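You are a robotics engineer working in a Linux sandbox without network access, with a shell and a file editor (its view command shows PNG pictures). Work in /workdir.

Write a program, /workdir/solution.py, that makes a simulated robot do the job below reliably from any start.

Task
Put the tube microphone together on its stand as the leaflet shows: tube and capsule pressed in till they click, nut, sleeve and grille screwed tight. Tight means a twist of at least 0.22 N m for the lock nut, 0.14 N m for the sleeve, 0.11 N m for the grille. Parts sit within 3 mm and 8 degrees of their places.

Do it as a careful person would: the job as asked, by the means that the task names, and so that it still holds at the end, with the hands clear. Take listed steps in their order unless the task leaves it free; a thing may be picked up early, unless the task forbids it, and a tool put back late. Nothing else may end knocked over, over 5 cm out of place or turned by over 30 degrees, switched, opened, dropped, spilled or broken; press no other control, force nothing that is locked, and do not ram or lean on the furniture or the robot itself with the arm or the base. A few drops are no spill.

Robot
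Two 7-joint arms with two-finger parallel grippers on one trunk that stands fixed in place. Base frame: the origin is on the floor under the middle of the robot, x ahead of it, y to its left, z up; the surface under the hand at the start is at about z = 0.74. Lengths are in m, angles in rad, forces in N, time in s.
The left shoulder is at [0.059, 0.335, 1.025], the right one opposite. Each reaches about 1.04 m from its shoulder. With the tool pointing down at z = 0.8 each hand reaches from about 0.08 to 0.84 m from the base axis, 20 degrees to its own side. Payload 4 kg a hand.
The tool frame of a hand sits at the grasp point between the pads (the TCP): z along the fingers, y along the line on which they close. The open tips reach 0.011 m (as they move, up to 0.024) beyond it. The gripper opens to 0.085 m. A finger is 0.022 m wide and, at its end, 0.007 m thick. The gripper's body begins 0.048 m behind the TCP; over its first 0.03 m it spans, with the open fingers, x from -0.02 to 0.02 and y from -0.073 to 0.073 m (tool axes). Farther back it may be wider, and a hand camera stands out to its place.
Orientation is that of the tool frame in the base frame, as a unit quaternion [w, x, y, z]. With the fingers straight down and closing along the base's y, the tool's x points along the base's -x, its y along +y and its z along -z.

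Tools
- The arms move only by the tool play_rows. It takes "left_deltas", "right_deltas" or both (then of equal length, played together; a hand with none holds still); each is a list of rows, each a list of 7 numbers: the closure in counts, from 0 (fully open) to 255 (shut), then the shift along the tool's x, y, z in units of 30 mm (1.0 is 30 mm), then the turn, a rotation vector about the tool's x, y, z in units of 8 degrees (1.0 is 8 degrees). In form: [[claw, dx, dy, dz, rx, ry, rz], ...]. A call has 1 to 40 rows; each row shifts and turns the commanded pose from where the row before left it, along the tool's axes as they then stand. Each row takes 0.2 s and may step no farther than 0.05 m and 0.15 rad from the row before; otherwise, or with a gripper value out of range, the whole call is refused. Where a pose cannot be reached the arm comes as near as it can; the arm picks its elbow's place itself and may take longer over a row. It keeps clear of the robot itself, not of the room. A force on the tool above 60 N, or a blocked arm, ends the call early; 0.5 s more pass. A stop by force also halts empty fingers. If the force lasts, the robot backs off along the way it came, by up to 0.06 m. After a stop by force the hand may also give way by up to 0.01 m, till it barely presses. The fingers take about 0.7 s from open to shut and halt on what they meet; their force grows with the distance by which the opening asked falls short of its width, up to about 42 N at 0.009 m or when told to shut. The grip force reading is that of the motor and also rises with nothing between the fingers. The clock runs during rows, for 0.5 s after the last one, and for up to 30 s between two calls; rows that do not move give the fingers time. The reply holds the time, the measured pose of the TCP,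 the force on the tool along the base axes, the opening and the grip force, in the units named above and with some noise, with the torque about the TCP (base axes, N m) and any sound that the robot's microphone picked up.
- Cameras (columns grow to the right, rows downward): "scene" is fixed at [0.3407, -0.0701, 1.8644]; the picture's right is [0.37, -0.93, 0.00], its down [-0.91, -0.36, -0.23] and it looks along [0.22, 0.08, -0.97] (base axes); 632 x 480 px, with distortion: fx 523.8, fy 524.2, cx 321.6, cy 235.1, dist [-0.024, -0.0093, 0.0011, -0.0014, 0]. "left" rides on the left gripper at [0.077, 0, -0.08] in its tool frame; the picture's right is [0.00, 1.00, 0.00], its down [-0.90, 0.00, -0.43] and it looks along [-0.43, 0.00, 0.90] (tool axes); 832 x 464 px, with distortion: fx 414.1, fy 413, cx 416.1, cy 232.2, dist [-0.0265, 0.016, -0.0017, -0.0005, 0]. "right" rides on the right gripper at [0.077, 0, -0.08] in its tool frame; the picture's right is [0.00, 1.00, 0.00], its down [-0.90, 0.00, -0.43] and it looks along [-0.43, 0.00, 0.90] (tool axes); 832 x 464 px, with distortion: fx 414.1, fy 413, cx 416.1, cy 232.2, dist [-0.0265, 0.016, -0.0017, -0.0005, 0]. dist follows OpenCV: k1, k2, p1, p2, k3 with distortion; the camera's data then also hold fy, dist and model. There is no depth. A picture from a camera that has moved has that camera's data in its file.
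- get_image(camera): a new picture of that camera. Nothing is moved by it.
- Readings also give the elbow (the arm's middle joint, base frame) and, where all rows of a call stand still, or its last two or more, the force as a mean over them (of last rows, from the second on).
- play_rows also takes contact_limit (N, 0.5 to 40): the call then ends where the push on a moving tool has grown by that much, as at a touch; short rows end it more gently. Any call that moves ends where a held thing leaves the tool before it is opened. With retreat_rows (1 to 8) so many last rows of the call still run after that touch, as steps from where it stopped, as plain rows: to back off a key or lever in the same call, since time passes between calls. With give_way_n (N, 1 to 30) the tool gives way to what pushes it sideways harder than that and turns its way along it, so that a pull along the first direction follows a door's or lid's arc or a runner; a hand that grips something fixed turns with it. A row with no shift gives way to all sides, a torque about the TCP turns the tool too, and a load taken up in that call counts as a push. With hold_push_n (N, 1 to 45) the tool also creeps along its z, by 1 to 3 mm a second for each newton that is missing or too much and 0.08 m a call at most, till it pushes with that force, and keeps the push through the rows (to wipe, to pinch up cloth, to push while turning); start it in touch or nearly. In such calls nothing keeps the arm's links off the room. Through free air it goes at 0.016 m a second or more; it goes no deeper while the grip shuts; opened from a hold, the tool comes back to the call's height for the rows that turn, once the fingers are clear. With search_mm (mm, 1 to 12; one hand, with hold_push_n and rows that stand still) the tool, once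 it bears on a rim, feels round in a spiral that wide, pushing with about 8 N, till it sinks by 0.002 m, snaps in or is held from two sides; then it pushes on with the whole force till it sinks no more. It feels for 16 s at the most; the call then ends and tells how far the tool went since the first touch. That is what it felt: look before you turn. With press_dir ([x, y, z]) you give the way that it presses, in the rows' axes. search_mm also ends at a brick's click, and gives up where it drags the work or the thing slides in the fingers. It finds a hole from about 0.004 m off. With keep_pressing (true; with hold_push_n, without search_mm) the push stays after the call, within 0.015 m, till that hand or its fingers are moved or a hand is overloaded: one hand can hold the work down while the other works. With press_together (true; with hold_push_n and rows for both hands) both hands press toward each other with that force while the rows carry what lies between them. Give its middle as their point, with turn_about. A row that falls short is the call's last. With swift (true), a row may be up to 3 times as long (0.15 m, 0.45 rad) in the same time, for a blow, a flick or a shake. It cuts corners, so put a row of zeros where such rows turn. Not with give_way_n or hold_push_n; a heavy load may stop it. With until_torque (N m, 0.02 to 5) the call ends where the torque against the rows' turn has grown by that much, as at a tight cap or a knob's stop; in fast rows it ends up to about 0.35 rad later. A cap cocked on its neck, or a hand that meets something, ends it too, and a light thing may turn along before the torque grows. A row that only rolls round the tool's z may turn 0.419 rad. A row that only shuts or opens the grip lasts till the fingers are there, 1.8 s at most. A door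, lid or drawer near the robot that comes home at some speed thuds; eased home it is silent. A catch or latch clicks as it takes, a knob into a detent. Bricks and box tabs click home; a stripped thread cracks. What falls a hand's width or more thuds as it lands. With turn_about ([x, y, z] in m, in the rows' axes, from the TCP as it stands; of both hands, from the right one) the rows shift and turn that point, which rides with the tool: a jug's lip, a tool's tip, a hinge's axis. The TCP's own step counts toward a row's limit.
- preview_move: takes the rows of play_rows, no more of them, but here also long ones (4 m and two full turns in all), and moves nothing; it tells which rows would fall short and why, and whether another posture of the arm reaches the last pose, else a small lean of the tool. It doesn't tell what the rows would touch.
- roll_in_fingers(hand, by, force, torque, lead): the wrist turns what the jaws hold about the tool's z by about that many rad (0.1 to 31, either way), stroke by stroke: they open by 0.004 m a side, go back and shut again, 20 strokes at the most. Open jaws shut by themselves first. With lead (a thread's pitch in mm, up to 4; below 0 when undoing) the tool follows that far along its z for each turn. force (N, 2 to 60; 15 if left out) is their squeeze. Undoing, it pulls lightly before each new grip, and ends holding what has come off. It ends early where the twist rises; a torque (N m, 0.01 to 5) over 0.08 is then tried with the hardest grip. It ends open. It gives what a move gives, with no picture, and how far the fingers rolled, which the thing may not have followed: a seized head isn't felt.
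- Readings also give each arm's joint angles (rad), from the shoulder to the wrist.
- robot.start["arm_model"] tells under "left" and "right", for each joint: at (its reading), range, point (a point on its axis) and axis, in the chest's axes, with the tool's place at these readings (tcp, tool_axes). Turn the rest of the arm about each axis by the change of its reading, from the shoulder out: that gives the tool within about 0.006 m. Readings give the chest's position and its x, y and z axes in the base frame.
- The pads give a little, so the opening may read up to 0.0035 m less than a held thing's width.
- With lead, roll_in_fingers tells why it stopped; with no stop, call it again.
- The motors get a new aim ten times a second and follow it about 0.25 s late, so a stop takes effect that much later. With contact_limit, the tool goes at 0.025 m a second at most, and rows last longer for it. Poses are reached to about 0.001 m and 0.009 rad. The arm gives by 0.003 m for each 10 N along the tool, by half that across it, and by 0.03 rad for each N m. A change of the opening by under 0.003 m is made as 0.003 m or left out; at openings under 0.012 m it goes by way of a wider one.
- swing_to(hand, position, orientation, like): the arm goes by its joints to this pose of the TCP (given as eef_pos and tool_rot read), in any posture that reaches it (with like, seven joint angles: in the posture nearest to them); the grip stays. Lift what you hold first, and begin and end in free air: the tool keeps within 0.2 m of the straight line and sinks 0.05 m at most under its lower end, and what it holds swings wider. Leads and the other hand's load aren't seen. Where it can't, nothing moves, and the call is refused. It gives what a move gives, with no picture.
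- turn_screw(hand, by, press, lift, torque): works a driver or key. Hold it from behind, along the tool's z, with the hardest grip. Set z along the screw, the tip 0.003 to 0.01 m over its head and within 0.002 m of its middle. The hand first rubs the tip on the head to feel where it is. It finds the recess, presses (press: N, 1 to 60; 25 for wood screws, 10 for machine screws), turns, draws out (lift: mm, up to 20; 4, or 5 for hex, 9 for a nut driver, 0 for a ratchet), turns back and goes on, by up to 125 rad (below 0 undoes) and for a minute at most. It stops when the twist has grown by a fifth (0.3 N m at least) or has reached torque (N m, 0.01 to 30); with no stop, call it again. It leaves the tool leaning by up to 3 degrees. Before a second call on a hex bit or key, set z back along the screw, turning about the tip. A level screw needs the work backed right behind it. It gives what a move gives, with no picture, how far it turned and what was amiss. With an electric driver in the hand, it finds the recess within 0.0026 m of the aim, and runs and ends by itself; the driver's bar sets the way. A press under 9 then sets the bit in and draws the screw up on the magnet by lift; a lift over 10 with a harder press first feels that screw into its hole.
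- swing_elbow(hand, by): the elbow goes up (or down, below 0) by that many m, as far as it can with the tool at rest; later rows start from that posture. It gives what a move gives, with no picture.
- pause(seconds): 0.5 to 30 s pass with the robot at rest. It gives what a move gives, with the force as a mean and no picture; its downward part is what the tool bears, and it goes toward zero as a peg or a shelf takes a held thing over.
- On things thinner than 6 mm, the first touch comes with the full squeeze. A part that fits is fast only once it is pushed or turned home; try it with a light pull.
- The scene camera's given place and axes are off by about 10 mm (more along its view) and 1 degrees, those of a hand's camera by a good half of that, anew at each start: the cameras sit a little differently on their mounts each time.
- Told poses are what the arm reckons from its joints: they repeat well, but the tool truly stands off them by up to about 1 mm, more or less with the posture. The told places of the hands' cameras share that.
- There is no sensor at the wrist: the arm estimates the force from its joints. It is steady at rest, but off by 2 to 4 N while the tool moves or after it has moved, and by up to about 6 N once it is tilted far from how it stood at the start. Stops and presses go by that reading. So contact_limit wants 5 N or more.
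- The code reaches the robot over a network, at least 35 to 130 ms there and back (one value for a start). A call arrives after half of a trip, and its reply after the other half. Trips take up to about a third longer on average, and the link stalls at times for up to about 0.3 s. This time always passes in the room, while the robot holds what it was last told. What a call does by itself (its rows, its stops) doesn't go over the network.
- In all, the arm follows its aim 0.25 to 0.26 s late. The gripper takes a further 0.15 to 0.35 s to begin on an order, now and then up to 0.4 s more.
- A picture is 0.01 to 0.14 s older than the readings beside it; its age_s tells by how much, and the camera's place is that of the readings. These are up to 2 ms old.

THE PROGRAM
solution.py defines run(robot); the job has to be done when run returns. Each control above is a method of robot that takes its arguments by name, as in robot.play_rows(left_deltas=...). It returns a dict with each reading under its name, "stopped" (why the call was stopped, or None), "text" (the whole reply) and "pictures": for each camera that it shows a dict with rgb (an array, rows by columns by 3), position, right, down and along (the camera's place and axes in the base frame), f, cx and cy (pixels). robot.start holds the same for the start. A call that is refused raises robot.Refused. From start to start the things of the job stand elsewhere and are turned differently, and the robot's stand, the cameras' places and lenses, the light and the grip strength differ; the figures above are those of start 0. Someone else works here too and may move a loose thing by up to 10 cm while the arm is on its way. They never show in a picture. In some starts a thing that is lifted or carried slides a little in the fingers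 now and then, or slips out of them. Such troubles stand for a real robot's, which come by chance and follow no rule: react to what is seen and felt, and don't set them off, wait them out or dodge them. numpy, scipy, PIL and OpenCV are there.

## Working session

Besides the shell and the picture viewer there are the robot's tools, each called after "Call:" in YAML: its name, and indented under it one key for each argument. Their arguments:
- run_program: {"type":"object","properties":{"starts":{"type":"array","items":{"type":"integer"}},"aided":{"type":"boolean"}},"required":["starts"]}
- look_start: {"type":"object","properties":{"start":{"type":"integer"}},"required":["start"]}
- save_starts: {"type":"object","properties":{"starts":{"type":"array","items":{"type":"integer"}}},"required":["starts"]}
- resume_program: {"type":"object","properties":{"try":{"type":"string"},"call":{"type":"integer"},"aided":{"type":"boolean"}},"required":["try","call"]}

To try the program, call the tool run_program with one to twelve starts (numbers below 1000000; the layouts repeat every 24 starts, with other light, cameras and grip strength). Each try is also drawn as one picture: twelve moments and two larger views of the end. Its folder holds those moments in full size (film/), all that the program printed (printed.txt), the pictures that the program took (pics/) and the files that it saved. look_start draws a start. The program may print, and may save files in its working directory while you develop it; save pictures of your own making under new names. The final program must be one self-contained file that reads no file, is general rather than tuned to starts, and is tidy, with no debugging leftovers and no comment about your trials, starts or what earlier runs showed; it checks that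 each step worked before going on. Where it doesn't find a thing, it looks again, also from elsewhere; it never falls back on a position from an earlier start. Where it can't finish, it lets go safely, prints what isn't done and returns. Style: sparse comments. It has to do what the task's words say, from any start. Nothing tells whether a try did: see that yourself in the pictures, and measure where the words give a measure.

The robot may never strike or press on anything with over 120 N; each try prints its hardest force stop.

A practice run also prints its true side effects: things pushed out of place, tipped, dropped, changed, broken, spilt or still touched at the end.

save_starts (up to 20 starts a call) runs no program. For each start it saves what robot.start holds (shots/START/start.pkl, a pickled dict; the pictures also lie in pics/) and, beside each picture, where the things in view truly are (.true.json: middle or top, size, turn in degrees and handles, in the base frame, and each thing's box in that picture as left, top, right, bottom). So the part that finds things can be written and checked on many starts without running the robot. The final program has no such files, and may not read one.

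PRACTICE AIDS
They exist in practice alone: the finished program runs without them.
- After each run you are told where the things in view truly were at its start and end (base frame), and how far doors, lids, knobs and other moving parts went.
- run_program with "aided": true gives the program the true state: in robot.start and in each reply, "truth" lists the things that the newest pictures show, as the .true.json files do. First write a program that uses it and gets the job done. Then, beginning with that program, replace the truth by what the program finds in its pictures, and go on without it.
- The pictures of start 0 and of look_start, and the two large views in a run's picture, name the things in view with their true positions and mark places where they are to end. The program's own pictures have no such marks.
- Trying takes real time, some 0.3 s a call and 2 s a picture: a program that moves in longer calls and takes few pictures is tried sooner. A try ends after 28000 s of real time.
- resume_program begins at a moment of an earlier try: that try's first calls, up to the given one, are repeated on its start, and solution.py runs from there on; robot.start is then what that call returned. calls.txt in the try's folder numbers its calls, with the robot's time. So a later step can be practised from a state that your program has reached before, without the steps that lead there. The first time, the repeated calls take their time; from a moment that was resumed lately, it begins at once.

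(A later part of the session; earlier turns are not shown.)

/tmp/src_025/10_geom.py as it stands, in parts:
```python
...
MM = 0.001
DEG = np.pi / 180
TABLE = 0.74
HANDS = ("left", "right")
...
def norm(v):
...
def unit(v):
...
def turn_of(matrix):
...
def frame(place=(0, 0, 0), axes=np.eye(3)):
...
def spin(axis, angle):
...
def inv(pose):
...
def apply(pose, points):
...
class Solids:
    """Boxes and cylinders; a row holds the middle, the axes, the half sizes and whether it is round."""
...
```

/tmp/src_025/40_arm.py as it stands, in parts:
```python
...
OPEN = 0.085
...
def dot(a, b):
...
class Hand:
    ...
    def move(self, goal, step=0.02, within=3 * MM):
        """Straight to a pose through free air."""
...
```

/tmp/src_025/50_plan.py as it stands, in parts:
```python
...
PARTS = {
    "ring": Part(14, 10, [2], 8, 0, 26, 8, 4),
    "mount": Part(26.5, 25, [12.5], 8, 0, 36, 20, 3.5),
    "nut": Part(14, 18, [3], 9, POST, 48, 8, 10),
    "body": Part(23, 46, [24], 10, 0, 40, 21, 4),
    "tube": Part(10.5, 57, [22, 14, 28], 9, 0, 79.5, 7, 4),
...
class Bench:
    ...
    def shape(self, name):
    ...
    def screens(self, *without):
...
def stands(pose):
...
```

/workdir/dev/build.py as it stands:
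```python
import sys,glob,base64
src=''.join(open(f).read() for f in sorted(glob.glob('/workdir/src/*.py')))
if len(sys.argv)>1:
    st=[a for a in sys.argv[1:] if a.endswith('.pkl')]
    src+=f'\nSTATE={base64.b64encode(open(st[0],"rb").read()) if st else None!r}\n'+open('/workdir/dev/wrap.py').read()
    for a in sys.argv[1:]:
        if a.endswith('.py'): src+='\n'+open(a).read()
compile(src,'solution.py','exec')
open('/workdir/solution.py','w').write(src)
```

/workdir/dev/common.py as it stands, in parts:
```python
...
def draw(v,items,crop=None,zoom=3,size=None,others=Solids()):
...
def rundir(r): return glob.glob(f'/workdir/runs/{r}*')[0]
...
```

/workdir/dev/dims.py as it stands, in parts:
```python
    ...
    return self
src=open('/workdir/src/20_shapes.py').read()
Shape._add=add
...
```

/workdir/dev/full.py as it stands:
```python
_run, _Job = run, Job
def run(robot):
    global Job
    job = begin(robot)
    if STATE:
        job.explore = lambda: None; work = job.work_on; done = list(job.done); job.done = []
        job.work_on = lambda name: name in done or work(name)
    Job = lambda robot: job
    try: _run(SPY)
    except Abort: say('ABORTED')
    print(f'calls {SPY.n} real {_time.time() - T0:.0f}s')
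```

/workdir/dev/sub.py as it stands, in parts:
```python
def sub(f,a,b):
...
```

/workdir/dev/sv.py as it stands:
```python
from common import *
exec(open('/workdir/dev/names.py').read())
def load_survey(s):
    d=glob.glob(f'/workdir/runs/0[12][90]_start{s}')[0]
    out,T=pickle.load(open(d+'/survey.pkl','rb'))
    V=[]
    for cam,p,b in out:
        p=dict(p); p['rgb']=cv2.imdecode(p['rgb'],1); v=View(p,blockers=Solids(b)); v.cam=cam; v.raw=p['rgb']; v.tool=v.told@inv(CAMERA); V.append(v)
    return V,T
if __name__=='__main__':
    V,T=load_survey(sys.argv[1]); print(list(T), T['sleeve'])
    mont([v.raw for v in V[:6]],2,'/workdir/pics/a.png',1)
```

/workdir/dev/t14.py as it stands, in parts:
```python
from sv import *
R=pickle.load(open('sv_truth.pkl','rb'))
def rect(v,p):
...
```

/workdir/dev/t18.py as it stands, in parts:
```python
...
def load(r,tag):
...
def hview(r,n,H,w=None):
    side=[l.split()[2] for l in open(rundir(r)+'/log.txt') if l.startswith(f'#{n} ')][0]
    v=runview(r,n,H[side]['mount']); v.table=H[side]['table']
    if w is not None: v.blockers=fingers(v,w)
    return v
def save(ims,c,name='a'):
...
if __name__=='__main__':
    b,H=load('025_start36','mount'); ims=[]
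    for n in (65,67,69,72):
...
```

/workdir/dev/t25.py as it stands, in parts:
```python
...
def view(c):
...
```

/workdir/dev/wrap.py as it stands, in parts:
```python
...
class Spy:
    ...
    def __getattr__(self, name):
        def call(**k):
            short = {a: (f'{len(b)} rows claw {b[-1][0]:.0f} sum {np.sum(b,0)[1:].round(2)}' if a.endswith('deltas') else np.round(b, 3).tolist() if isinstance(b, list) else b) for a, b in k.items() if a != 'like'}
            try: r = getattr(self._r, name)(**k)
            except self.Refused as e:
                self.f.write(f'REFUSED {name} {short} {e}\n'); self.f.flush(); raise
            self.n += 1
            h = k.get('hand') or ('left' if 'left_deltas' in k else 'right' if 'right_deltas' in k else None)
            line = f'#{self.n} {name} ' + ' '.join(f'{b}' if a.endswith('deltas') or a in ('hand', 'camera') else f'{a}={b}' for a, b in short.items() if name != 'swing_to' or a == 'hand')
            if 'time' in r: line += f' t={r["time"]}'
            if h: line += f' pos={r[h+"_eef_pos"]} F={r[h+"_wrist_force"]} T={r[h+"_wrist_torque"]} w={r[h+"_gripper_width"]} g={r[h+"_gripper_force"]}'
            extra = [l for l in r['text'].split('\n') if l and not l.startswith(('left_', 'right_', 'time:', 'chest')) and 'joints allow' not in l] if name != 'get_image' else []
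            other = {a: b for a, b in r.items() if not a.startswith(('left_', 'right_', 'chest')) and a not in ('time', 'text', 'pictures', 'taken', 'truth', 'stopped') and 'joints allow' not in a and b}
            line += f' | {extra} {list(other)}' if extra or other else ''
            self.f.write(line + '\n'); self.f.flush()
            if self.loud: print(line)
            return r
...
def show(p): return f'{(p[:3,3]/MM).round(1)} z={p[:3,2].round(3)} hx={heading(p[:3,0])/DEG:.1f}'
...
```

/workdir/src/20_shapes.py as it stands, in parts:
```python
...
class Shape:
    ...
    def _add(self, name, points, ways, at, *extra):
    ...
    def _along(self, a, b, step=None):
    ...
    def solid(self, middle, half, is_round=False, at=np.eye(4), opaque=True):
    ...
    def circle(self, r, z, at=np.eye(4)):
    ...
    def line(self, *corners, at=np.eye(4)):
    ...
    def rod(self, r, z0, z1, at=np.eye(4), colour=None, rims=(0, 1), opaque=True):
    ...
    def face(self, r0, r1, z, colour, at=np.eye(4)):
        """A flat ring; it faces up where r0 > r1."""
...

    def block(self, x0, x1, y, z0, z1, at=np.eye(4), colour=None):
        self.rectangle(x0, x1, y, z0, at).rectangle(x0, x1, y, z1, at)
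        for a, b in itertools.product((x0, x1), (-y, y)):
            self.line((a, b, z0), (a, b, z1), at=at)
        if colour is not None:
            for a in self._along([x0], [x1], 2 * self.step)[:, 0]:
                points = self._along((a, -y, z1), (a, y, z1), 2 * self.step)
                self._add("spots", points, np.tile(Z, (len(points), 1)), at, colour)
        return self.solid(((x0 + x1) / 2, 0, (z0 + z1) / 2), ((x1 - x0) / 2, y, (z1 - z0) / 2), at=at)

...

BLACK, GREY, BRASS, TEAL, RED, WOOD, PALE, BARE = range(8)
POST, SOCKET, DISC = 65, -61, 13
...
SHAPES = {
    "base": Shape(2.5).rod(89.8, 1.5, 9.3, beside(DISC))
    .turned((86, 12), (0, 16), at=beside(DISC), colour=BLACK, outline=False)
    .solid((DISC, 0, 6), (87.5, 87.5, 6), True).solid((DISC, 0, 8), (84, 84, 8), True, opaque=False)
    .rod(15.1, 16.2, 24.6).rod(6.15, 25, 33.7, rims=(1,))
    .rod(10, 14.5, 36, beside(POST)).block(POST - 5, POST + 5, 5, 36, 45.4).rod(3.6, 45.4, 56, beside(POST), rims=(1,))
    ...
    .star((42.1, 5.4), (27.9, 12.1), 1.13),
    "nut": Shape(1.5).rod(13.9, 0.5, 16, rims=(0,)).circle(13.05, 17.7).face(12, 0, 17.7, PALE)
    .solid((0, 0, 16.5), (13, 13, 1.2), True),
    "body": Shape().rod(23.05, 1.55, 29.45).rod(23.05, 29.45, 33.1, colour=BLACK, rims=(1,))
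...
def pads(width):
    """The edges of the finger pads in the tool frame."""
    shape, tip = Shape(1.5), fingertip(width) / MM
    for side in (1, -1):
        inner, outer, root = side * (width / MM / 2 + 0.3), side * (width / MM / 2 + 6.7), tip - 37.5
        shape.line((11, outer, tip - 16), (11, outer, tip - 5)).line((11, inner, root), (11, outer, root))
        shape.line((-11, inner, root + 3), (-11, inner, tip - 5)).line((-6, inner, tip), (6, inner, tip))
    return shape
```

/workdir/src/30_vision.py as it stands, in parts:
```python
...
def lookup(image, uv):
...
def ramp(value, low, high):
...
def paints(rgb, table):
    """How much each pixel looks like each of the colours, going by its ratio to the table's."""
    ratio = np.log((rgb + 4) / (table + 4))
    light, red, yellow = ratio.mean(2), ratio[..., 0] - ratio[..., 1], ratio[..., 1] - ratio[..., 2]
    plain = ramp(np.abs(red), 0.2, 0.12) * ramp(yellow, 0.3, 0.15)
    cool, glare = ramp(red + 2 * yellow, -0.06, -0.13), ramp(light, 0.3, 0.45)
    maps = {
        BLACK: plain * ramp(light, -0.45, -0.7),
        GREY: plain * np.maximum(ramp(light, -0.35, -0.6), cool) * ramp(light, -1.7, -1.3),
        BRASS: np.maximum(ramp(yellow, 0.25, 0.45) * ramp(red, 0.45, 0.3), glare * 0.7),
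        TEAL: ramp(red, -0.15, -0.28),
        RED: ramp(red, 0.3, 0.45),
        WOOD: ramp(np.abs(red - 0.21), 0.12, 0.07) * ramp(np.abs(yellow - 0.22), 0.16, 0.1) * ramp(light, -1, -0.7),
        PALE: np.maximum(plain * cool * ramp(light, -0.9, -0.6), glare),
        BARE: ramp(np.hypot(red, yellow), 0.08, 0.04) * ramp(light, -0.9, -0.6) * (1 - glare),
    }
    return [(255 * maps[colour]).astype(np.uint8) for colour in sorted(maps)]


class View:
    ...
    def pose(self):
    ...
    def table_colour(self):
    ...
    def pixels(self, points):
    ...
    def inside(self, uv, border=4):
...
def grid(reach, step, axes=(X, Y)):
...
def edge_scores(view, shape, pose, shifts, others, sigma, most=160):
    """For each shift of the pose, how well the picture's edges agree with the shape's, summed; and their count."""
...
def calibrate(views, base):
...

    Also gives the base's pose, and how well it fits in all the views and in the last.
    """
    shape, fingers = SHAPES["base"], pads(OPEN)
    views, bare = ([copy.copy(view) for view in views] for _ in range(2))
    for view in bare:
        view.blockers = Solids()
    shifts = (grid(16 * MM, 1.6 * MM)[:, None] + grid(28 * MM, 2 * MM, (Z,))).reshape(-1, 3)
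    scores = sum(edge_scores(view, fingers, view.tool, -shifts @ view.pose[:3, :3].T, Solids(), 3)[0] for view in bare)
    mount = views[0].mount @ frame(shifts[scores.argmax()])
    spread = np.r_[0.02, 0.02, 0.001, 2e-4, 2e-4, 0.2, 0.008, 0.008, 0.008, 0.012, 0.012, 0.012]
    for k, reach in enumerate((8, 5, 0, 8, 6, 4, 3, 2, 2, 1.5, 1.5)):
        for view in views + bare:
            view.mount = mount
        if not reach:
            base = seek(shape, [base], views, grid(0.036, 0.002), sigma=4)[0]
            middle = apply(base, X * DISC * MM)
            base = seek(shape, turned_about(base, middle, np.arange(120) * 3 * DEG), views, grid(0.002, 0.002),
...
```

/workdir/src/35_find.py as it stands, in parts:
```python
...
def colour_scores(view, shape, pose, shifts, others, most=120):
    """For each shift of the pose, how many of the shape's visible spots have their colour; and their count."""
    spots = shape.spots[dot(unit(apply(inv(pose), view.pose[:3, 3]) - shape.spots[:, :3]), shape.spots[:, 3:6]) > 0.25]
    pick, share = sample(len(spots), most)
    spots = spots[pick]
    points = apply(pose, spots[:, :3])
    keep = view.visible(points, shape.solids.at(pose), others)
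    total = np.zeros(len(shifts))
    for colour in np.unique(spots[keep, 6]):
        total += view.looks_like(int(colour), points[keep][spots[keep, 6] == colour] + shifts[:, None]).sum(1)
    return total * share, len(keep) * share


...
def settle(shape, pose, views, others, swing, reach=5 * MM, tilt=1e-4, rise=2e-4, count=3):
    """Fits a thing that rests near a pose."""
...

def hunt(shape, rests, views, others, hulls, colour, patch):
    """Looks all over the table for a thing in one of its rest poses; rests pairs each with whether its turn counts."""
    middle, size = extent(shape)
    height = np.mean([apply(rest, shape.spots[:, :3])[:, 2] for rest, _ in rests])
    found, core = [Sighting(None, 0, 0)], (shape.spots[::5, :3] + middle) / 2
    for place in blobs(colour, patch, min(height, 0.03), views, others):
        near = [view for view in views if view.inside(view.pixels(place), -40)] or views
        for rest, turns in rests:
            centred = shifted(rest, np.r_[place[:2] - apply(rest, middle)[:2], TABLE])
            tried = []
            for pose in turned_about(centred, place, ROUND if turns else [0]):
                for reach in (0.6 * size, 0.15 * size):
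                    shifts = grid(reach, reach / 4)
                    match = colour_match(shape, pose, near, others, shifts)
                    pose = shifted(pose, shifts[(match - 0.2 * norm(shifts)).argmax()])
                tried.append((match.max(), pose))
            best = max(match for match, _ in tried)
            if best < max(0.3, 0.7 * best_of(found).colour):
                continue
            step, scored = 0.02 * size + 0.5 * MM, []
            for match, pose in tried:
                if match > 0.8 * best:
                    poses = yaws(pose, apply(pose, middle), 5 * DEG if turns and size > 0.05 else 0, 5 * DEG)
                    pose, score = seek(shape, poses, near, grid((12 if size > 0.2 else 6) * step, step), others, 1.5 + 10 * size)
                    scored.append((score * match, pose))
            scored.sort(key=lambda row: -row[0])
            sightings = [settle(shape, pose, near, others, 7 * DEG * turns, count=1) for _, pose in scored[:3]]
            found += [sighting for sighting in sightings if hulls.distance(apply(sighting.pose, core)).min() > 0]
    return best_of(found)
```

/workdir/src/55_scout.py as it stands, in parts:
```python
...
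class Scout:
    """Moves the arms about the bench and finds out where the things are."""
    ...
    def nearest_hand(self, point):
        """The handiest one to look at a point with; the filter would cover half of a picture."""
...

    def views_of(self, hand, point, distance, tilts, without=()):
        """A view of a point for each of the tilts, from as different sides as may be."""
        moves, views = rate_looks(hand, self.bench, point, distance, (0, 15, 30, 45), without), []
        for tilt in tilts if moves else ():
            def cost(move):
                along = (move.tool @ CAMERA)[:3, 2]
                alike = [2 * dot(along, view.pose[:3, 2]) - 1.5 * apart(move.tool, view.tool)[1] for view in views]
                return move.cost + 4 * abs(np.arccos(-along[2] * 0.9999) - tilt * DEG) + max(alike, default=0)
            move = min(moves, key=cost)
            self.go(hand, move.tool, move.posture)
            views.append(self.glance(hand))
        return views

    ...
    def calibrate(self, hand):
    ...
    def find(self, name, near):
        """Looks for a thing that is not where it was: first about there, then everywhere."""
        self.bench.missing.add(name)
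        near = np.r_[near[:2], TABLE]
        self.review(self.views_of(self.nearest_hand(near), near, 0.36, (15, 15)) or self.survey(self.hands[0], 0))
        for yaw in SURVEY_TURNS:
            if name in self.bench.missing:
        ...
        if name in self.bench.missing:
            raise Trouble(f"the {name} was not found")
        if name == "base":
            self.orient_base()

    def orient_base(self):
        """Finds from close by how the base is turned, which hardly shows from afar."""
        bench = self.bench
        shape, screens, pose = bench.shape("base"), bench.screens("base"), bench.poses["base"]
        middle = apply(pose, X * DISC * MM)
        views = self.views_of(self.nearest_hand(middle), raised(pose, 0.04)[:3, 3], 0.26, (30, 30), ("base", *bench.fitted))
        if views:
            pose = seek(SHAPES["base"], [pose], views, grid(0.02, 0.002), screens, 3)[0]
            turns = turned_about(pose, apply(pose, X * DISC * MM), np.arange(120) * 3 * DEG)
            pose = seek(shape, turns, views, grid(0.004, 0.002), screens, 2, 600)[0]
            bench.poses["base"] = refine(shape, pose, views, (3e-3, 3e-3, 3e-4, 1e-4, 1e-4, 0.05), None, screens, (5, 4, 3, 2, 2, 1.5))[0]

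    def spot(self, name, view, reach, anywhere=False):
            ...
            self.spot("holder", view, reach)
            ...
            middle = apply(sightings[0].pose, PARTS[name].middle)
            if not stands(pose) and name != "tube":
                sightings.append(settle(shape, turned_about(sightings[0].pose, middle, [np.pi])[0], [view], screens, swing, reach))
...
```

```bash
cd /workdir/dev && grep -E "get_image|hunt" ../runs/025_start36/log.txt | awk '/^#19[0-9]|^#2[0-9][0-9]|^#3[0-9][0-9]|hunt nut/' | cut -c1-60 | tail -62 | tr '\n' ';' | cut -c1-2500; ls ../runs/025_start36/ | grep -v ov_; cat > t35.py <<'EOF'
from t18 import *
r='025_start36'; b,H=load(r,'194_nut')
N=[int(l.split()[0][1:]) for l in open(rundir(r)+'/log.txt') if l.startswith('#') and 'get_image' in l and int(l.split()[0][1:])>192]
ims=[]
c=np.array([0.566,0.304,0.754])
for n in N:
    v=hview(r,n,H); uv=v.pixels(c)
    if not v.inside(uv,20): continue
    d=norm(v.pose[:3,3]-c); R=0.03*414/d
    im=draw(v,[],crop=np.array([uv[0]-R,uv[1]-R,2*R,2*R]),size=200); cv2.putText(im,str(n),(3,14),0,0.5,(255,255,0)); ims.append(im)
save(ims[:8]+ims[-8:],8)
EOF
python3 t35.py
```

```text
  hunt nut [530.1 262.1 739.9] z=[0. 0. 1.] hx=0.0 sup 0.29 ;  hunt nut [528.3 259.8 740. ] z=[0. 0. 1.] hx=0.0 sup 0.40 ;#196 get_image left;#198 get_image left;  hunt nut [580.9 312.2 754. ] z=[-0.914 -0.406  0.   ] hx=2;#200 get_image left;#202 get_image left;#205 get_image left;#209 get_image right;#211 get_image right;#213 get_image right;  hunt nut [565.5 304.9 740. ] z=[ 0. -0.  1.] hx=0.0 sup 0.;#216 get_image left;#218 get_image left;#220 get_image left;#224 get_image right;#226 get_image right;#228 get_image right;  hunt nut [564.5 305.3 740. ] z=[-0.  0.  1.] hx=0.0 sup 0.;#231 get_image left;#233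 get_image left;#235 get_image left;#239 get_image right;#241 get_image right;#243 get_image right;  hunt nut [548.1 288.9 754. ] z=[0.687 0.726 0.   ] hx=-132;#247 get_image right;#250 get_image right;  hunt nut [563.3 304.6 740. ] z=[0. 0. 1.] hx=-0.0 sup 0.10;#254 get_image left;#256 get_image left;#259 get_image left;#263 get_image right;#265 get_image right;#267 get_image right;  hunt nut [565.1 304.9 740. ] z=[0. 0. 1.] hx=-0.0 sup 0.11;#270 get_image left;#272 get_image left;#274 get_image left;#278 get_image right;#280 get_image right;#282 get_image right;  hunt nut [563.7 305.6 740. ] z=[0. 0. 1.] hx=-0.0 sup 0.09;#285 get_image left;#287 get_image left;#289 get_image left;#293 get_image right;#295 get_image right;#297 get_image right;  hunt nut [548.3 287.8 754. ] z=[0.659 0.752 0.   ] hx=-129;#301 get_image right;#303 get_image right;  hunt nut [579.8 311.8 754. ] z=[-0.871 -0.492  0.   ] hx=2;#306 get_image right;  hunt nut [571.8 304.5 740. ] z=[-0. -0.  1.] hx=0.0 sup 0.;#311 get_image left;  hunt nut [566.1 302.5 740. ] z=[-0. -0.  1.] hx=0.0 sup 0.;
calls.txt
film
film.png
log.txt
pics
printed.txt
solution.py
state_034_ring.pkl
state_055_mount.pkl
state_099_mount.pkl
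state_133_mount.pkl
state_162_mount.pkl
state_182_nut.pkl
state_194_nut.pkl
state_245_nut.pkl
state_299_nut.pkl
```

View /workdir/pics/a.png

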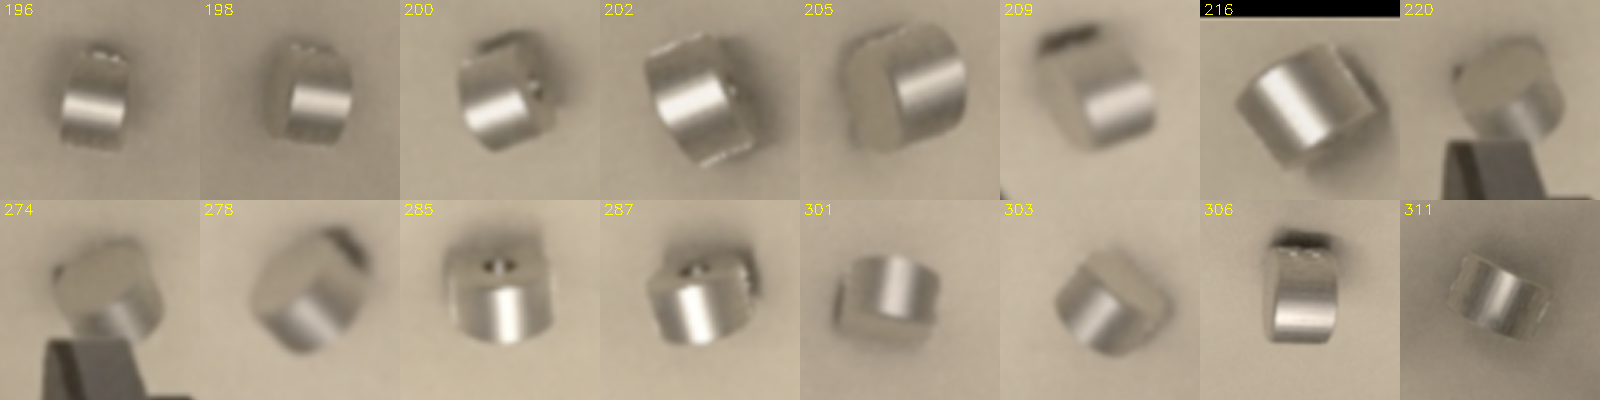

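```bash
cd /workdir/dev && python3 - <<'EOF'
from sub import *
sub('src/20_shapes.py','BLACK, GREY, BRASS, TEAL, RED, WOOD, PALE, BARE = range(8)','BLACK, GREY, BRASS, TEAL, RED, WOOD, PALE, MIRROR = range(8)')
sub('src/20_shapes.py','''.rod(13.9, 0.5, 16, rims=(0,)).circle(13.05, 17.7).face(12, 0, 17.7, PALE)
    .solid(''','''.rod(13.9, 0.5, 16, colour=MIRROR, rims=(0,)).circle(13.05, 17.7).circle(4.3, 0)
    .face(12, 0, 17.7, MIRROR).face(5, 13, 0, MIRROR).solid(''')
sub('src/30_vision.py','''        BARE: ramp(np.hypot(red, yellow), 0.08, 0.04) * ramp(light, -0.9, -0.6) * (1 - glare),
    }
''','''    }
    maps[MIRROR] = maps[PALE]
''')
sub('src/35_find.py','''    spots = shape.spots[dot(unit(apply(inv(pose), view.pose[:3, 3]) - shape.spots[:, :3]), shape.spots[:, 3:6]) > 0.25]
''','''    sight, normal = unit(apply(inv(pose), view.pose[:3, 3]) - shape.spots[:, :3]), shape.spots[:, 3:6]
    shows_ceiling = (2 * dot(sight, normal)[:, None] * normal - sight) @ pose[2, :3] > 0.5
    spots = shape.spots[(dot(sight, normal) > 0.25) & (shows_ceiling | (shape.spots[:, 6] != MIRROR))]
''')
sub('src/35_find.py','''    height = np.mean([apply(rest, shape.spots[:, :3])[:, 2] for rest, _ in rests])
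''','''    height = np.concatenate([apply(rest, shape.spots[shape.spots[:, 3:6] @ rest[2, :3] > 0.3, :3])[:, 2] for rest, _ in rests]).mean()
''')
EOF
grep -n BARE ../src/*.py; cat > t35.py <<'EOF'
from t18 import *
r='025_start36'; b,H=load(r,'194_nut')
N=[int(l.split()[0][1:]) for l in open(rundir(r)+'/log.txt') if l.startswith('#') and 'get_image' in l and int(l.split()[0][1:])>192]
V={n:hview(r,n,H,0.085) for n in N}
class J: bench=b
b.missing={'nut'}
groups=[(196,198),(200,202,205,209,211,213),(216,218,220,224,226,228),(231,233,235,239,241,243),(247,250),(254,256,259,263,265,267),(285,287,289,293,295,297),(301,303),(306,),(311,)]
for g in groups:
    s=Scout.hunt(J,'nut',[V[n] for n in g],True); print(g[0],s.pose is not None and (apply(s.pose,Z*.009)/MM).round(1),s.pose is not None and s.pose[:3,2].round(2),round(s.support,2),round(s.colour,2),s.credible)
c=np.array([0.566,0.304,0.754]); S=SHAPES['nut']
best=max((settle(S,frame((*c[:2],TABLE))@spin(Z,a*DEG)@PARTS['nut'].lying,list(V.values()),b.screens('nut'),7*DEG) for a in range(0,360,15)),key=lambda s:s.support); p=best.pose
print(show(p),best.support,best.colour); pickle.dump(p,open('/tmp/nut.pkl','wb'))
ims=[]
for n,v in V.items():
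    uv=v.pixels(c)
    if not v.inside(uv,20): continue
    out=[]
    for end in (p,p@PARTS['nut'].flipped):
        f=dot(unit(v.pose[:3,3]-end[:3,3]),-end[:3,2])
        out.append(f'{f:.2f} {lookup(v.edgy,v.pixels(apply(end,grid(4*MM,MM)))).mean():.2f}' if f>0.25 else '   -     ')
    print(n,out,round(norm(v.pose[:3,3]-c),2))
    if n in (200,202,205,216,285,287,306,311): ims.append(draw(v,[(S,p)],size=400))
save(ims,4)
EOF
python3 t35.py
```

```text
196 [564.2 305.6 754. ] [ 0.35 -0.94  0.  ] 0.12 0.83 True
200 [564.7 305.4 754. ] [ 0.33 -0.94  0.  ] 0.13 0.76 True
216 [564.7 306.  753.9] [ 0.33 -0.94  0.  ] 0.12 0.7 True
231 [566.1 306.1 754. ] [-0.33  0.94 -0.  ] 0.28 0.89 True
247 [563.6 302.6 754. ] [ 0.36 -0.93  0.  ] 0.22 0.9 True
254 [564.5 305.5 754. ] [ 0.34 -0.94  0.  ] 0.17 0.84 True
285 [565.9 305.8 754. ] [-0.32  0.95 -0.  ] 0.2 0.88 True
301 [563.4 302.5 754. ] [ 0.36 -0.93  0.  ] 0.23 0.91 True
306 [564.  303.8 754. ] [ 0.42 -0.91 -0.  ] 0.23 0.8 True
311 [564.8 306.  754. ] [-0.37  0.93  0.  ] 0.15 0.54 True
[562.29 313.94 753.32] z=[ 0.354 -0.935  0.   ] hx=111.8 0.13303880051600683 0.7811338872291578
196 ['   -     ', '   -     '] 0.35
198 ['   -     ', '   -     '] 0.36
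200 ['0.39 0.70', '   -     '] 0.45
202 ['0.25 0.15', '   -     '] 0.39
205 ['   -     ', '0.34 0.05'] 0.41
209 ['   -     ', '   -     '] 0.49
216 ['   -     ', '   -     '] 0.41
220 ['   -     ', '0.53 0.02'] 0.45
224 ['   -     ', '0.41 0.03'] 0.51
231 ['0.51 0.92', '   -     '] 0.45
233 ['0.36 0.79', '   -     '] 0.43
247 ['   -     ', '   -     '] 0.35
250 ['   -     ', '0.31 0.06'] 0.36
254 ['0.39 0.80', '   -     '] 0.45
256 ['0.25 0.16', '   -     '] 0.39
259 ['   -     ', '0.34 0.05'] 0.41
263 ['   -     ', '   -     '] 0.49
270 ['   -     ', '   -     '] 0.41
274 ['   -     ', '0.53 0.03'] 0.45
278 ['   -     ', '0.41 0.07'] 0.51
285 ['0.51 0.90', '   -     '] 0.45
287 ['0.36 0.86', '   -     '] 0.43
301 ['   -     ', '   -     '] 0.35
303 ['   -     ', '0.31 0.06'] 0.36
306 ['   -     ', '   -     '] 0.19
311 ['   -     ', '   -     '] 0.2
```

View /workdir/pics/a.png

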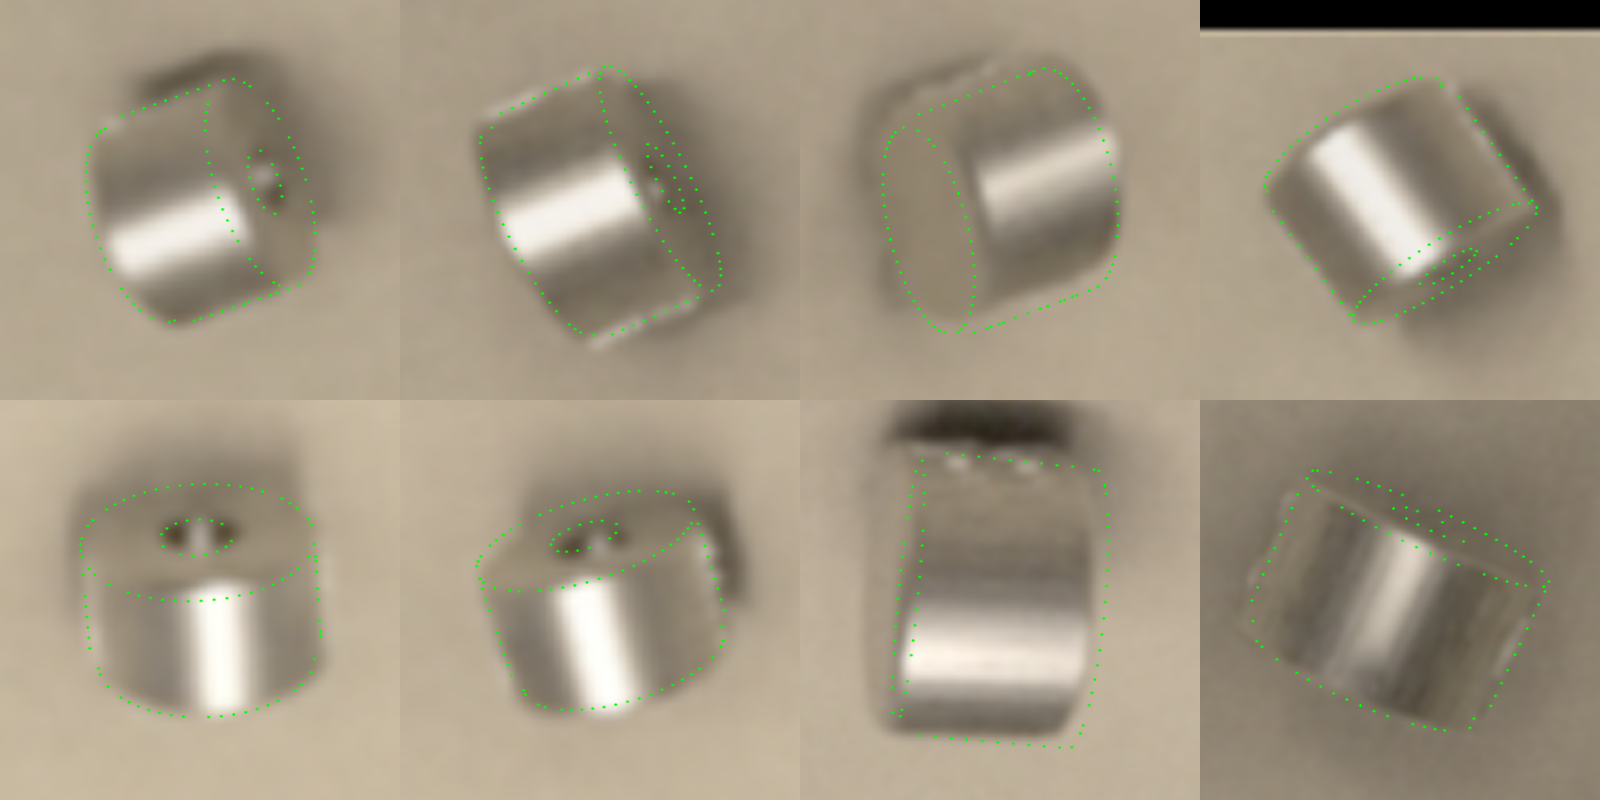

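```bash
cd /workdir/dev && python3 - <<'EOF'
from sub import *
sub('src/35_find.py','''def hunt(shape,''','''def nut_way_round(pose, views):
    """The nut's pose, turned end for end if the views show its hole at the other end."""
    def holed(end):
        facing = [view for view in views if dot(unit(end[:3, 3] - view.pose[:3, 3]), end[:3, 2]) > 0.35]
        return np.mean([lookup(view.edgy, view.pixels(apply(end, grid(4 * MM, MM)))).mean() for view in facing] or 0.3)

    return max(pose, pose @ PARTS["nut"].flipped, key=holed)


def hunt(shape,''')
sub('src/55_scout.py','''        if name == "base":
            self.orient_base()

''','''        if name == "base":
            self.orient_base()
        elif name in PARTS and name != "filter":
            self.study(name)

    def study(self, name):
        """Finds from close by how a part has come to rest."""
        poses = self.bench.poses
        middle = apply(poses[name], PARTS[name].middle)
        views = self.views_of(self.nearest_hand(middle), middle, 0.2, (30, 45), (name,), poses[name][:3, 2] * (1, 1, 0))
        if views and (sighting := self.hunt(name, views, True)).credible:
            poses[name] = nut_way_round(sighting.pose, views) if name == "nut" else sighting.pose

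''')
sub('src/55_scout.py','''    def views_of(self, hand, point, distance, tilts, without=()):
        """A view of a point for each of the tilts, from as different sides as may be."""''','''    def views_of(self, hand, point, distance, tilts, without=(), line=np.zeros(3)):
        """A view of a point for each of the tilts, from as different sides as may be, and best along a line."""''')
sub('src/55_scout.py','''                return move.cost + 4 * abs(np.arccos(-along[2] * 0.9999) - tilt * DEG) + max(alike, default=0)
''','''                tilted = np.arccos(-along[2] * 0.9999)
                return move.cost + 4 * abs(tilted - tilt * DEG) + max(alike, default=0) - 4 * abs(dot(along, line))
''')
sub('src/55_scout.py','''            if not stands(pose) and name != "tube":''','''            if not stands(pose) and name not in ("tube", "nut"):''')
EOF
python3 t11.py 100 101 102 103 104 105 106 107 108 109 110 111 112 113 114 115 116 117 118 119 120 121 122 123 2>&1 | cut -c1-260
```

```text
Still running in the background as job /tmp/bash_jobs.1000/6f9dbcf508b3 (pid 7539).
```

```bash
cat /tmp/bash_jobs.1000/6f9dbcf508b3/stdout
```

```text
100 4s base 1.8 0.0 0.0 | filt 0.48 0.65 | leaf 0.46 0.88 **9mm 0d set() 34s
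101 5s base 0.5 0.0 0.0 | leaf 0.55 0.89 **4mm 0d | caps 0.24 0.73 **1mm 7d set() 34s
102 5s base 2.3 0.0 0.0 | filt 0.58 0.52 | leaf 0.64 0.94 **5mm 0d | caps 0.29 0.71 **1mm 9d set() 38s
103 4s base 0.8 0.0 0.0 | leaf 0.39 0.91 **4mm 0d set() 34s
104 4s base 4.1 0.3 0.9 | leaf 0.48 0.85 **11mm 0d | body 0.17 0.82 | gril 0.20 0.95 | caps 0.19 0.65 | tube 0.26 0.90 **2mm 6d set() 37s
105 4s base 1.3 0.1 0.0 set() 36s
106 4s base 1.3 0.0 0.0 | leaf 0.48 0.91 **4mm 0d set() 36s
107 5s base 2.0 0.0 0.0 | filt 0.53 0.65 | tube NONE {'tube'} 34s
108 5s base 1.6 0.0 0.0 | leaf 0.49 0.93 **4mm 0d | slee 0.32 0.84 **6mm 180d set() 38s
109 5s base 2.6 0.0 0.0 | filt 0.54 0.69 | leaf 0.51 0.94 **5mm 0d | nut 0.25 0.66 set() 39s
110 5s base 2.8 0.1 0.0 | filt 0.49 0.68 set() 33s
111 4s base 0.5 0.0 23.8 | hold 0.20 0.87 **23mm 0d | filt 0.25 0.40 **20mm 1d | ring 0.37 0.50 | gril 0.06 0.98 **556mm 78d | caps 0.13 0.84 **431mm 179d | tube 0.13 0.86 **103mm 171d {'grille'} 28s
112 3s base 1.3 0.0 0.0 | leaf 0.59 0.89 **4mm 0d | tube 0.25 0.94 **2mm 180d set() 33s
113 3s base 0.8 0.0 0.0 | leaf 0.35 0.94 **5mm 0d set() 37s
114 3s base 0.9 0.0 0.0 | filt 0.62 0.68 set() 34s
115 5s base 2.2 0.0 0.0 | leaf 0.49 0.88 **5mm 0d set() 35s
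116 4s base 0.8 0.0 0.1 set() 34s
117 4s base 1.3 0.0 0.1 | leaf 0.53 0.92 **4mm 0d set() 35s
118 5s base 0.6 0.0 0.0 | leaf 0.52 0.94 **5mm 0d set() 34s
119 5s base 1.4 0.0 0.0 set() 33s
120 4s base 4.0 0.0 0.2 | filt 0.32 0.71 **4mm 1d | leaf 0.60 0.91 **6mm 0d | gril 0.20 0.94 | caps 0.18 0.81 set() 34s
121 4s base 0.4 0.1 0.1 | leaf 0.51 0.89 **4mm 0d set() 33s
122 3s base 0.8 0.1 0.1 | tube 0.11 0.62 **235mm 74d {'tube'} 32s
123 4s base 1.0 0.0 0.0 | leaf 0.47 0.89 **5mm 0d set() 35s
```

```bash
cd /workdir/dev && cat t7.py | head -30; cat > t36.py <<'EOF'
from t7 import *
R=pickle.load(open('sv_truth.pkl','rb'))
fingers=pads(OPEN)
shifts = (grid(16 * MM, 1.6 * MM)[:, None] + grid(28 * MM, 2 * MM, (Z,))).reshape(-1, 3)
ims=[]
for s in map(int,sys.argv[1:]):
    V,T=load_survey(s); V=V[:6]; mounts,poses=R[s]
    for side in HANDS:
        own=[copy.copy(v) for v in V if v.cam==side]
        for v in own: v.blockers=Solids(); v.mount=np.eye(4)
        sc=sum(edge_scores(view, fingers, view.tool, -shifts @ view.pose[:3, :3].T, Solids(), 3)[0] for view in own)
        k=sc.argmax(); far=norm(shifts-shifts[k])>0.008; j=np.flatnonzero(far)[sc[far].argmax()]
        m,b,su,la=calibrate(own,poses['base'])
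        print(s,side,(mounts[side][:3,3]/MM).round(1),(turn_of(mounts[side][:3,:3])/DEG).round(1),'peak',(shifts[k]/MM).round(),round(sc[k]),'next',(shifts[j]/MM).round(),round(sc[j]),'->',(m[:3,3]/MM).round(1),round(su,2))
        if s==111 and side=='right':
            for mm in (frame(shifts[k]),mounts[side]):
                own[0].mount=mm; ims.append(draw(own[0],[(fingers,own[0].tool)],crop=np.array([0,150,832,314]),zoom=1.5))
if ims: cv2.imwrite('/workdir/pics/a.png',np.vstack(ims)[...,::-1])
EOF
python3 t36.py 111 104 120 100 101
```

```text
from sv import *
class Mock:
    class Refused(Exception): pass
def mock(s):
    r=Mock(); r.start=pickle.load(open(f'/workdir/shots/{s%24}/start.pkl','rb')); return r
GR={'nut':(3*MM,9*MM),'sleeve':(60*MM,10*MM),'grille':(20*MM,10*MM)}
if __name__=='__main__':
  for s in map(int,sys.argv[1:]):
    job=Job(mock(s)); B=job.bench; B.poses=pickle.load(open(f'found_{s}.pkl','rb')); B.missing=set(); line=f'{s} L{s%24}'; t0=time.time()
    for n in PARTS:
        plan=plan_transfer(job.hands,B,n,[])
        if plan.cost>2.3:
            line+=f' | {n[:4]} {plan.cost:.1f}'+(f' {plan.hand.side[0]}{plan.grasp.key} ({plan.pick.cost:.1f}+{plan.place.cost:.1f})' if np.isfinite(plan.cost) else '')
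            if plan.cost>3:
                p=plan_shift(job.hands,B,n,[]); line+=f' shift {p.cost:.1f}'+(f' {p.hand.side[0]}{p.grasp.key} ({p.pick.cost:.1f}+{p.place.cost:.1f})' if np.isfinite(p.cost) else '')
        B.poses.pop(n); B.fitted[n]=PARTS[n].seat
        if n in GR:
            p=plan_strokes(job.hands,B,n,*GR[n]); line+=f' [{n[:3]} {p.cost:.1f} {p.hand.side[0]}{p.grasp.key} {p.place:.1f}]'
    print(line,f'{time.time()-t0:.0f}s',flush=True)
111 left [-6.8 -1.2  6.9] [-1.   0.2 -0.7] peak [-6.  0.  6.] 119 next [-6.  3. -2.] 67 -> [-6.8 -1.2  6.9] 0.56
111 right [ 1.4 -6.1  4.2] [ 0.3  0.3 -0.4] peak [ 2. 11. 22.] 74 next [ 2. -6.  6.] 74 -> [-0.1 10.8 21.1] 0.4
104 left [ 4.1 -5.8 -0.8] [ 0.4 -0.1 -0. ] peak [ 3. -6.  0.] 89 next [ 6. -8. -8.] 61 -> [ 4.  -5.8 -0.7] 0.59
104 right [ 0.8 -0.4  0.3] [ 0.1 -0.1 -0.5] peak [2. 0. 0.] 110 next [  5.  -3. -10.] 70 -> [ 0.8 -0.3  0.1] 0.51
120 left [ -1.3  -2.8 -13.9] [0.1 0.2 0. ] peak [ -2.  -3. -14.] 131 next [  2.  -5. -22.] 82 -> [ -1.3  -2.8 -13.9] 0.48
120 right [-1.  -0.4  9.7] [-0.1  0.1 -0.7] peak [ 0.  0. 10.] 106 next [ 14. -14. -28.] 65 -> [-1.  -0.2  9.5] 0.38
100 left [ 8.1 -0.   1. ] [-0.5  0.8 -0.5] peak [10.  2.  2.] 102 next [13.  0. -6.] 72 -> [ 8. -0.  1.] 0.51
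100 right [ 3.2  3.6 -5.2] [ 0.4  0.1 -0.4] peak [ 3.  3. -4.] 122 next [  6.   2. -12.] 75 -> [ 3.2  3.6 -5.2] 0.53
101 left [ -3.7  -2.1 -11.3] [-0.1 -0.4 -0.8] peak [ -3.  -3. -10.] 104 next [-3. -6. -2.] 81 -> [ -3.7  -2.2 -11.3] 0.45
101 right [-3.5  2.5 -4. ] [ 0.2 -0.2 -0.1] peak [-3.  2. -4.] 125 next [ -2.   2. -12.] 89 -> [-3.5  2.5 -4. ] 0.38
```

View /workdir/pics/a.png

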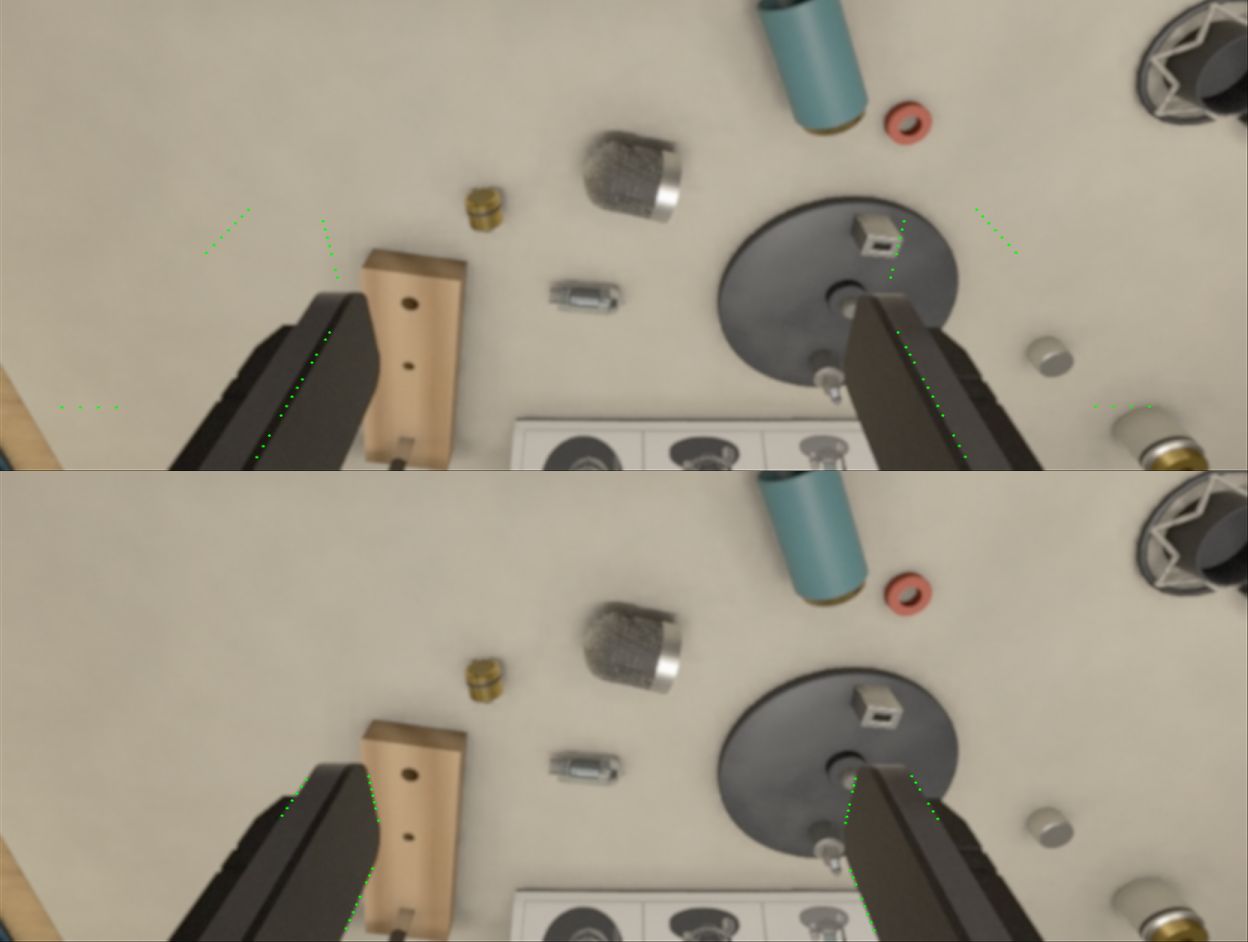

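```bash
cd /workdir/dev && python3 - <<'EOF'
from sub import *
sub('src/20_shapes.py','''            for a in self._along([x0], [x1], 2 * self.step)[:, 0]:
                points = self._along((a, -y, z1), (a, y, z1), 2 * self.step)
                self._add("spots", points, np.tile(Z, (len(points), 1)), at, colour)
''','''            for a in self._along([x0], [x1], 2 * self.step)[:, 0]:
                self.stripe((a, -y, z1), (a, y, z1), Z, colour, at)
''')
sub('src/20_shapes.py','''    def block(self,''','''    def stripe(self, a, b, normal, colour, at=np.eye(4)):
        points = self._along(a, b, 2 * self.step)
        return self._add("spots", points, np.tile(normal, (len(points), 1)), at, colour)

    def block(self,''')
sub('src/20_shapes.py','''.line((-6, inner, tip), (6, inner, tip))
''','''.line((-6, inner, tip), (6, inner, tip))
        shape.stripe((11, (inner + outer) / 2, root), (11, (inner + outer) / 2, tip - 5), X, BLACK)
''')
sub('src/20_shapes.py','"""The edges of the finger pads in the tool frame."""','"""The finger pads in the tool frame."""')
sub('src/30_vision.py','''    scores = sum(edge_scores(view, fingers, view.tool, -shifts @ view.pose[:3, :3].T, Solids(), 3)[0] for view in bare)
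''','''    scores = 0
    for view in bare:
        trial = view, fingers, view.tool, -shifts @ view.pose[:3, :3].T, Solids()
        scores += edge_scores(*trial, 3)[0] * colour_scores(*trial)[0]
''')
EOF
cat > t36.py <<'EOF'
from t7 import *
R=pickle.load(open('sv_truth.pkl','rb'))
fingers=pads(OPEN)
shifts = (grid(16 * MM, 1.6 * MM)[:, None] + grid(28 * MM, 2 * MM, (Z,))).reshape(-1, 3)
for s in map(int,sys.argv[1:]):
    V,T=load_survey(s); V=V[:6]; mounts,poses=R[s]; line=f'{s}'
    for side in HANDS:
        own=[copy.copy(v) for v in V if v.cam==side]; tb=np.median([v.table_colour() for v in own],0)
        for v in own: v.blockers=Solids(); v.mount=np.eye(4); v.table=tb
        sc=0
        for view in own:
            trial = view, fingers, view.tool, -shifts @ view.pose[:3, :3].T, Solids()
            sc+=edge_scores(*trial, 3)[0] * colour_scores(*trial)[0]
        k=sc.argmax(); far=norm(shifts-shifts[k])>0.012; j=np.flatnonzero(far)[sc[far].argmax()]
        line+=f' | {norm(shifts[k]-mounts[side][:3,3])/MM:.1f} next {sc[j]/sc[k]:.2f}'
    print(line,end='   ' if s%3 else '\n')
EOF
python3 t36.py $(seq 100 123)
```

```text
100 | 2.5 next 0.49 | 1.3 next 0.46   101 | 3.5 next 0.58 | 0.9 next 0.60   102 | 0.6 next 0.49 | 0.9 next 0.41
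103 | 2.3 next 0.56 | 0.8 next 0.55   104 | 1.3 next 0.51 | 1.0 next 0.51   105 | 0.6 next 0.40 | 1.2 next 0.48
106 | 0.2 next 0.55 | 2.1 next 0.58   107 | 0.9 next 0.59 | 0.6 next 0.43   108 | 1.2 next 0.52 | 1.8 next 0.55
109 | 2.9 next 0.38 | 1.1 next 0.50   110 | 0.7 next 0.53 | 0.9 next 0.51   111 | 1.6 next 0.42 | 7.3 next 0.67
112 | 0.8 next 0.44 | 1.8 next 0.51   113 | 1.2 next 0.39 | 1.5 next 0.59   114 | 1.0 next 0.60 | 1.3 next 0.47
115 | 2.1 next 0.57 | 0.3 next 0.49   116 | 1.1 next 0.41 | 1.0 next 0.39   117 | 0.1 next 0.36 | 1.4 next 0.40
118 | 1.2 next 0.61 | 1.6 next 0.62   119 | 1.1 next 0.53 | 0.7 next 0.48   120 | 0.5 next 0.53 | 1.1 next 0.48
121 | 1.4 next 0.53 | 2.7 next 0.57   122 | 0.6 next 0.50 | 1.7 next 0.51   123 | 1.7 next 0.38 | 1.6 next 0.45
```

```bash
cd /workdir/dev && python3 t11.py 111 120 | cut -c1-200; cd .. && python3 dev/build.py dev/full.py
```

```text
111 3s base 0.5 0.0 6.4 | slee 0.21 0.82 **5mm 1d | ring 0.44 0.75 **5mm 0d | gril 0.20 0.93 **4mm 3d | caps 0.15 0.83 **443mm 179d | tube 0.27 0.87 **6mm 180d set() 23s
120 4s base 4.0 0.0 0.2 | filt 0.32 0.71 **4mm 1d | leaf 0.60 0.91 **6mm 0d | gril 0.20 0.94 | caps 0.18 0.81 set() 31s
```

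```bash
cd /workdir/dev && cat > t37.py <<'EOF'
from t7 import *
R=pickle.load(open('sv_truth.pkl','rb')); fingers=pads(OPEN); s=111; side='right'
V,T=load_survey(s); V=V[:6]; mounts,poses=R[s]
own=[copy.copy(v) for v in V if v.cam==side]; tb=np.median([v.table_colour() for v in own],0)
for v in own: v.blockers=Solids(); v.mount=np.eye(4); v.table=tb
m,b,su,la=calibrate(own,poses['base']); print((m[:3,3]/MM).round(1),(turn_of(m[:3,:3])/DEG).round(1),su,[v.noise for v in own]); ims=[]
v=own[1]
for mm in (m,mounts[side]):
    v.mount=mm; ims.append(draw(v,[(fingers,v.tool)],crop=np.array([100,314,632,150]),zoom=2.4))
e=np.repeat((v.edgy*255).astype(np.uint8)[314:464,100:732,None],3,2); ims.append(cv2.resize(e,ims[0].shape[1::-1]))
cv2.imwrite('/workdir/pics/a.png',np.vstack(ims)[...,::-1])
EOF
python3 t37.py
```

```text
[ 3.9 -8.1 -1.4] [ 0.5  0.1 -0.4] 0.40406522035153514 [0.42867112159729004, 0.4743254780769348, 0.540181040763855]
```

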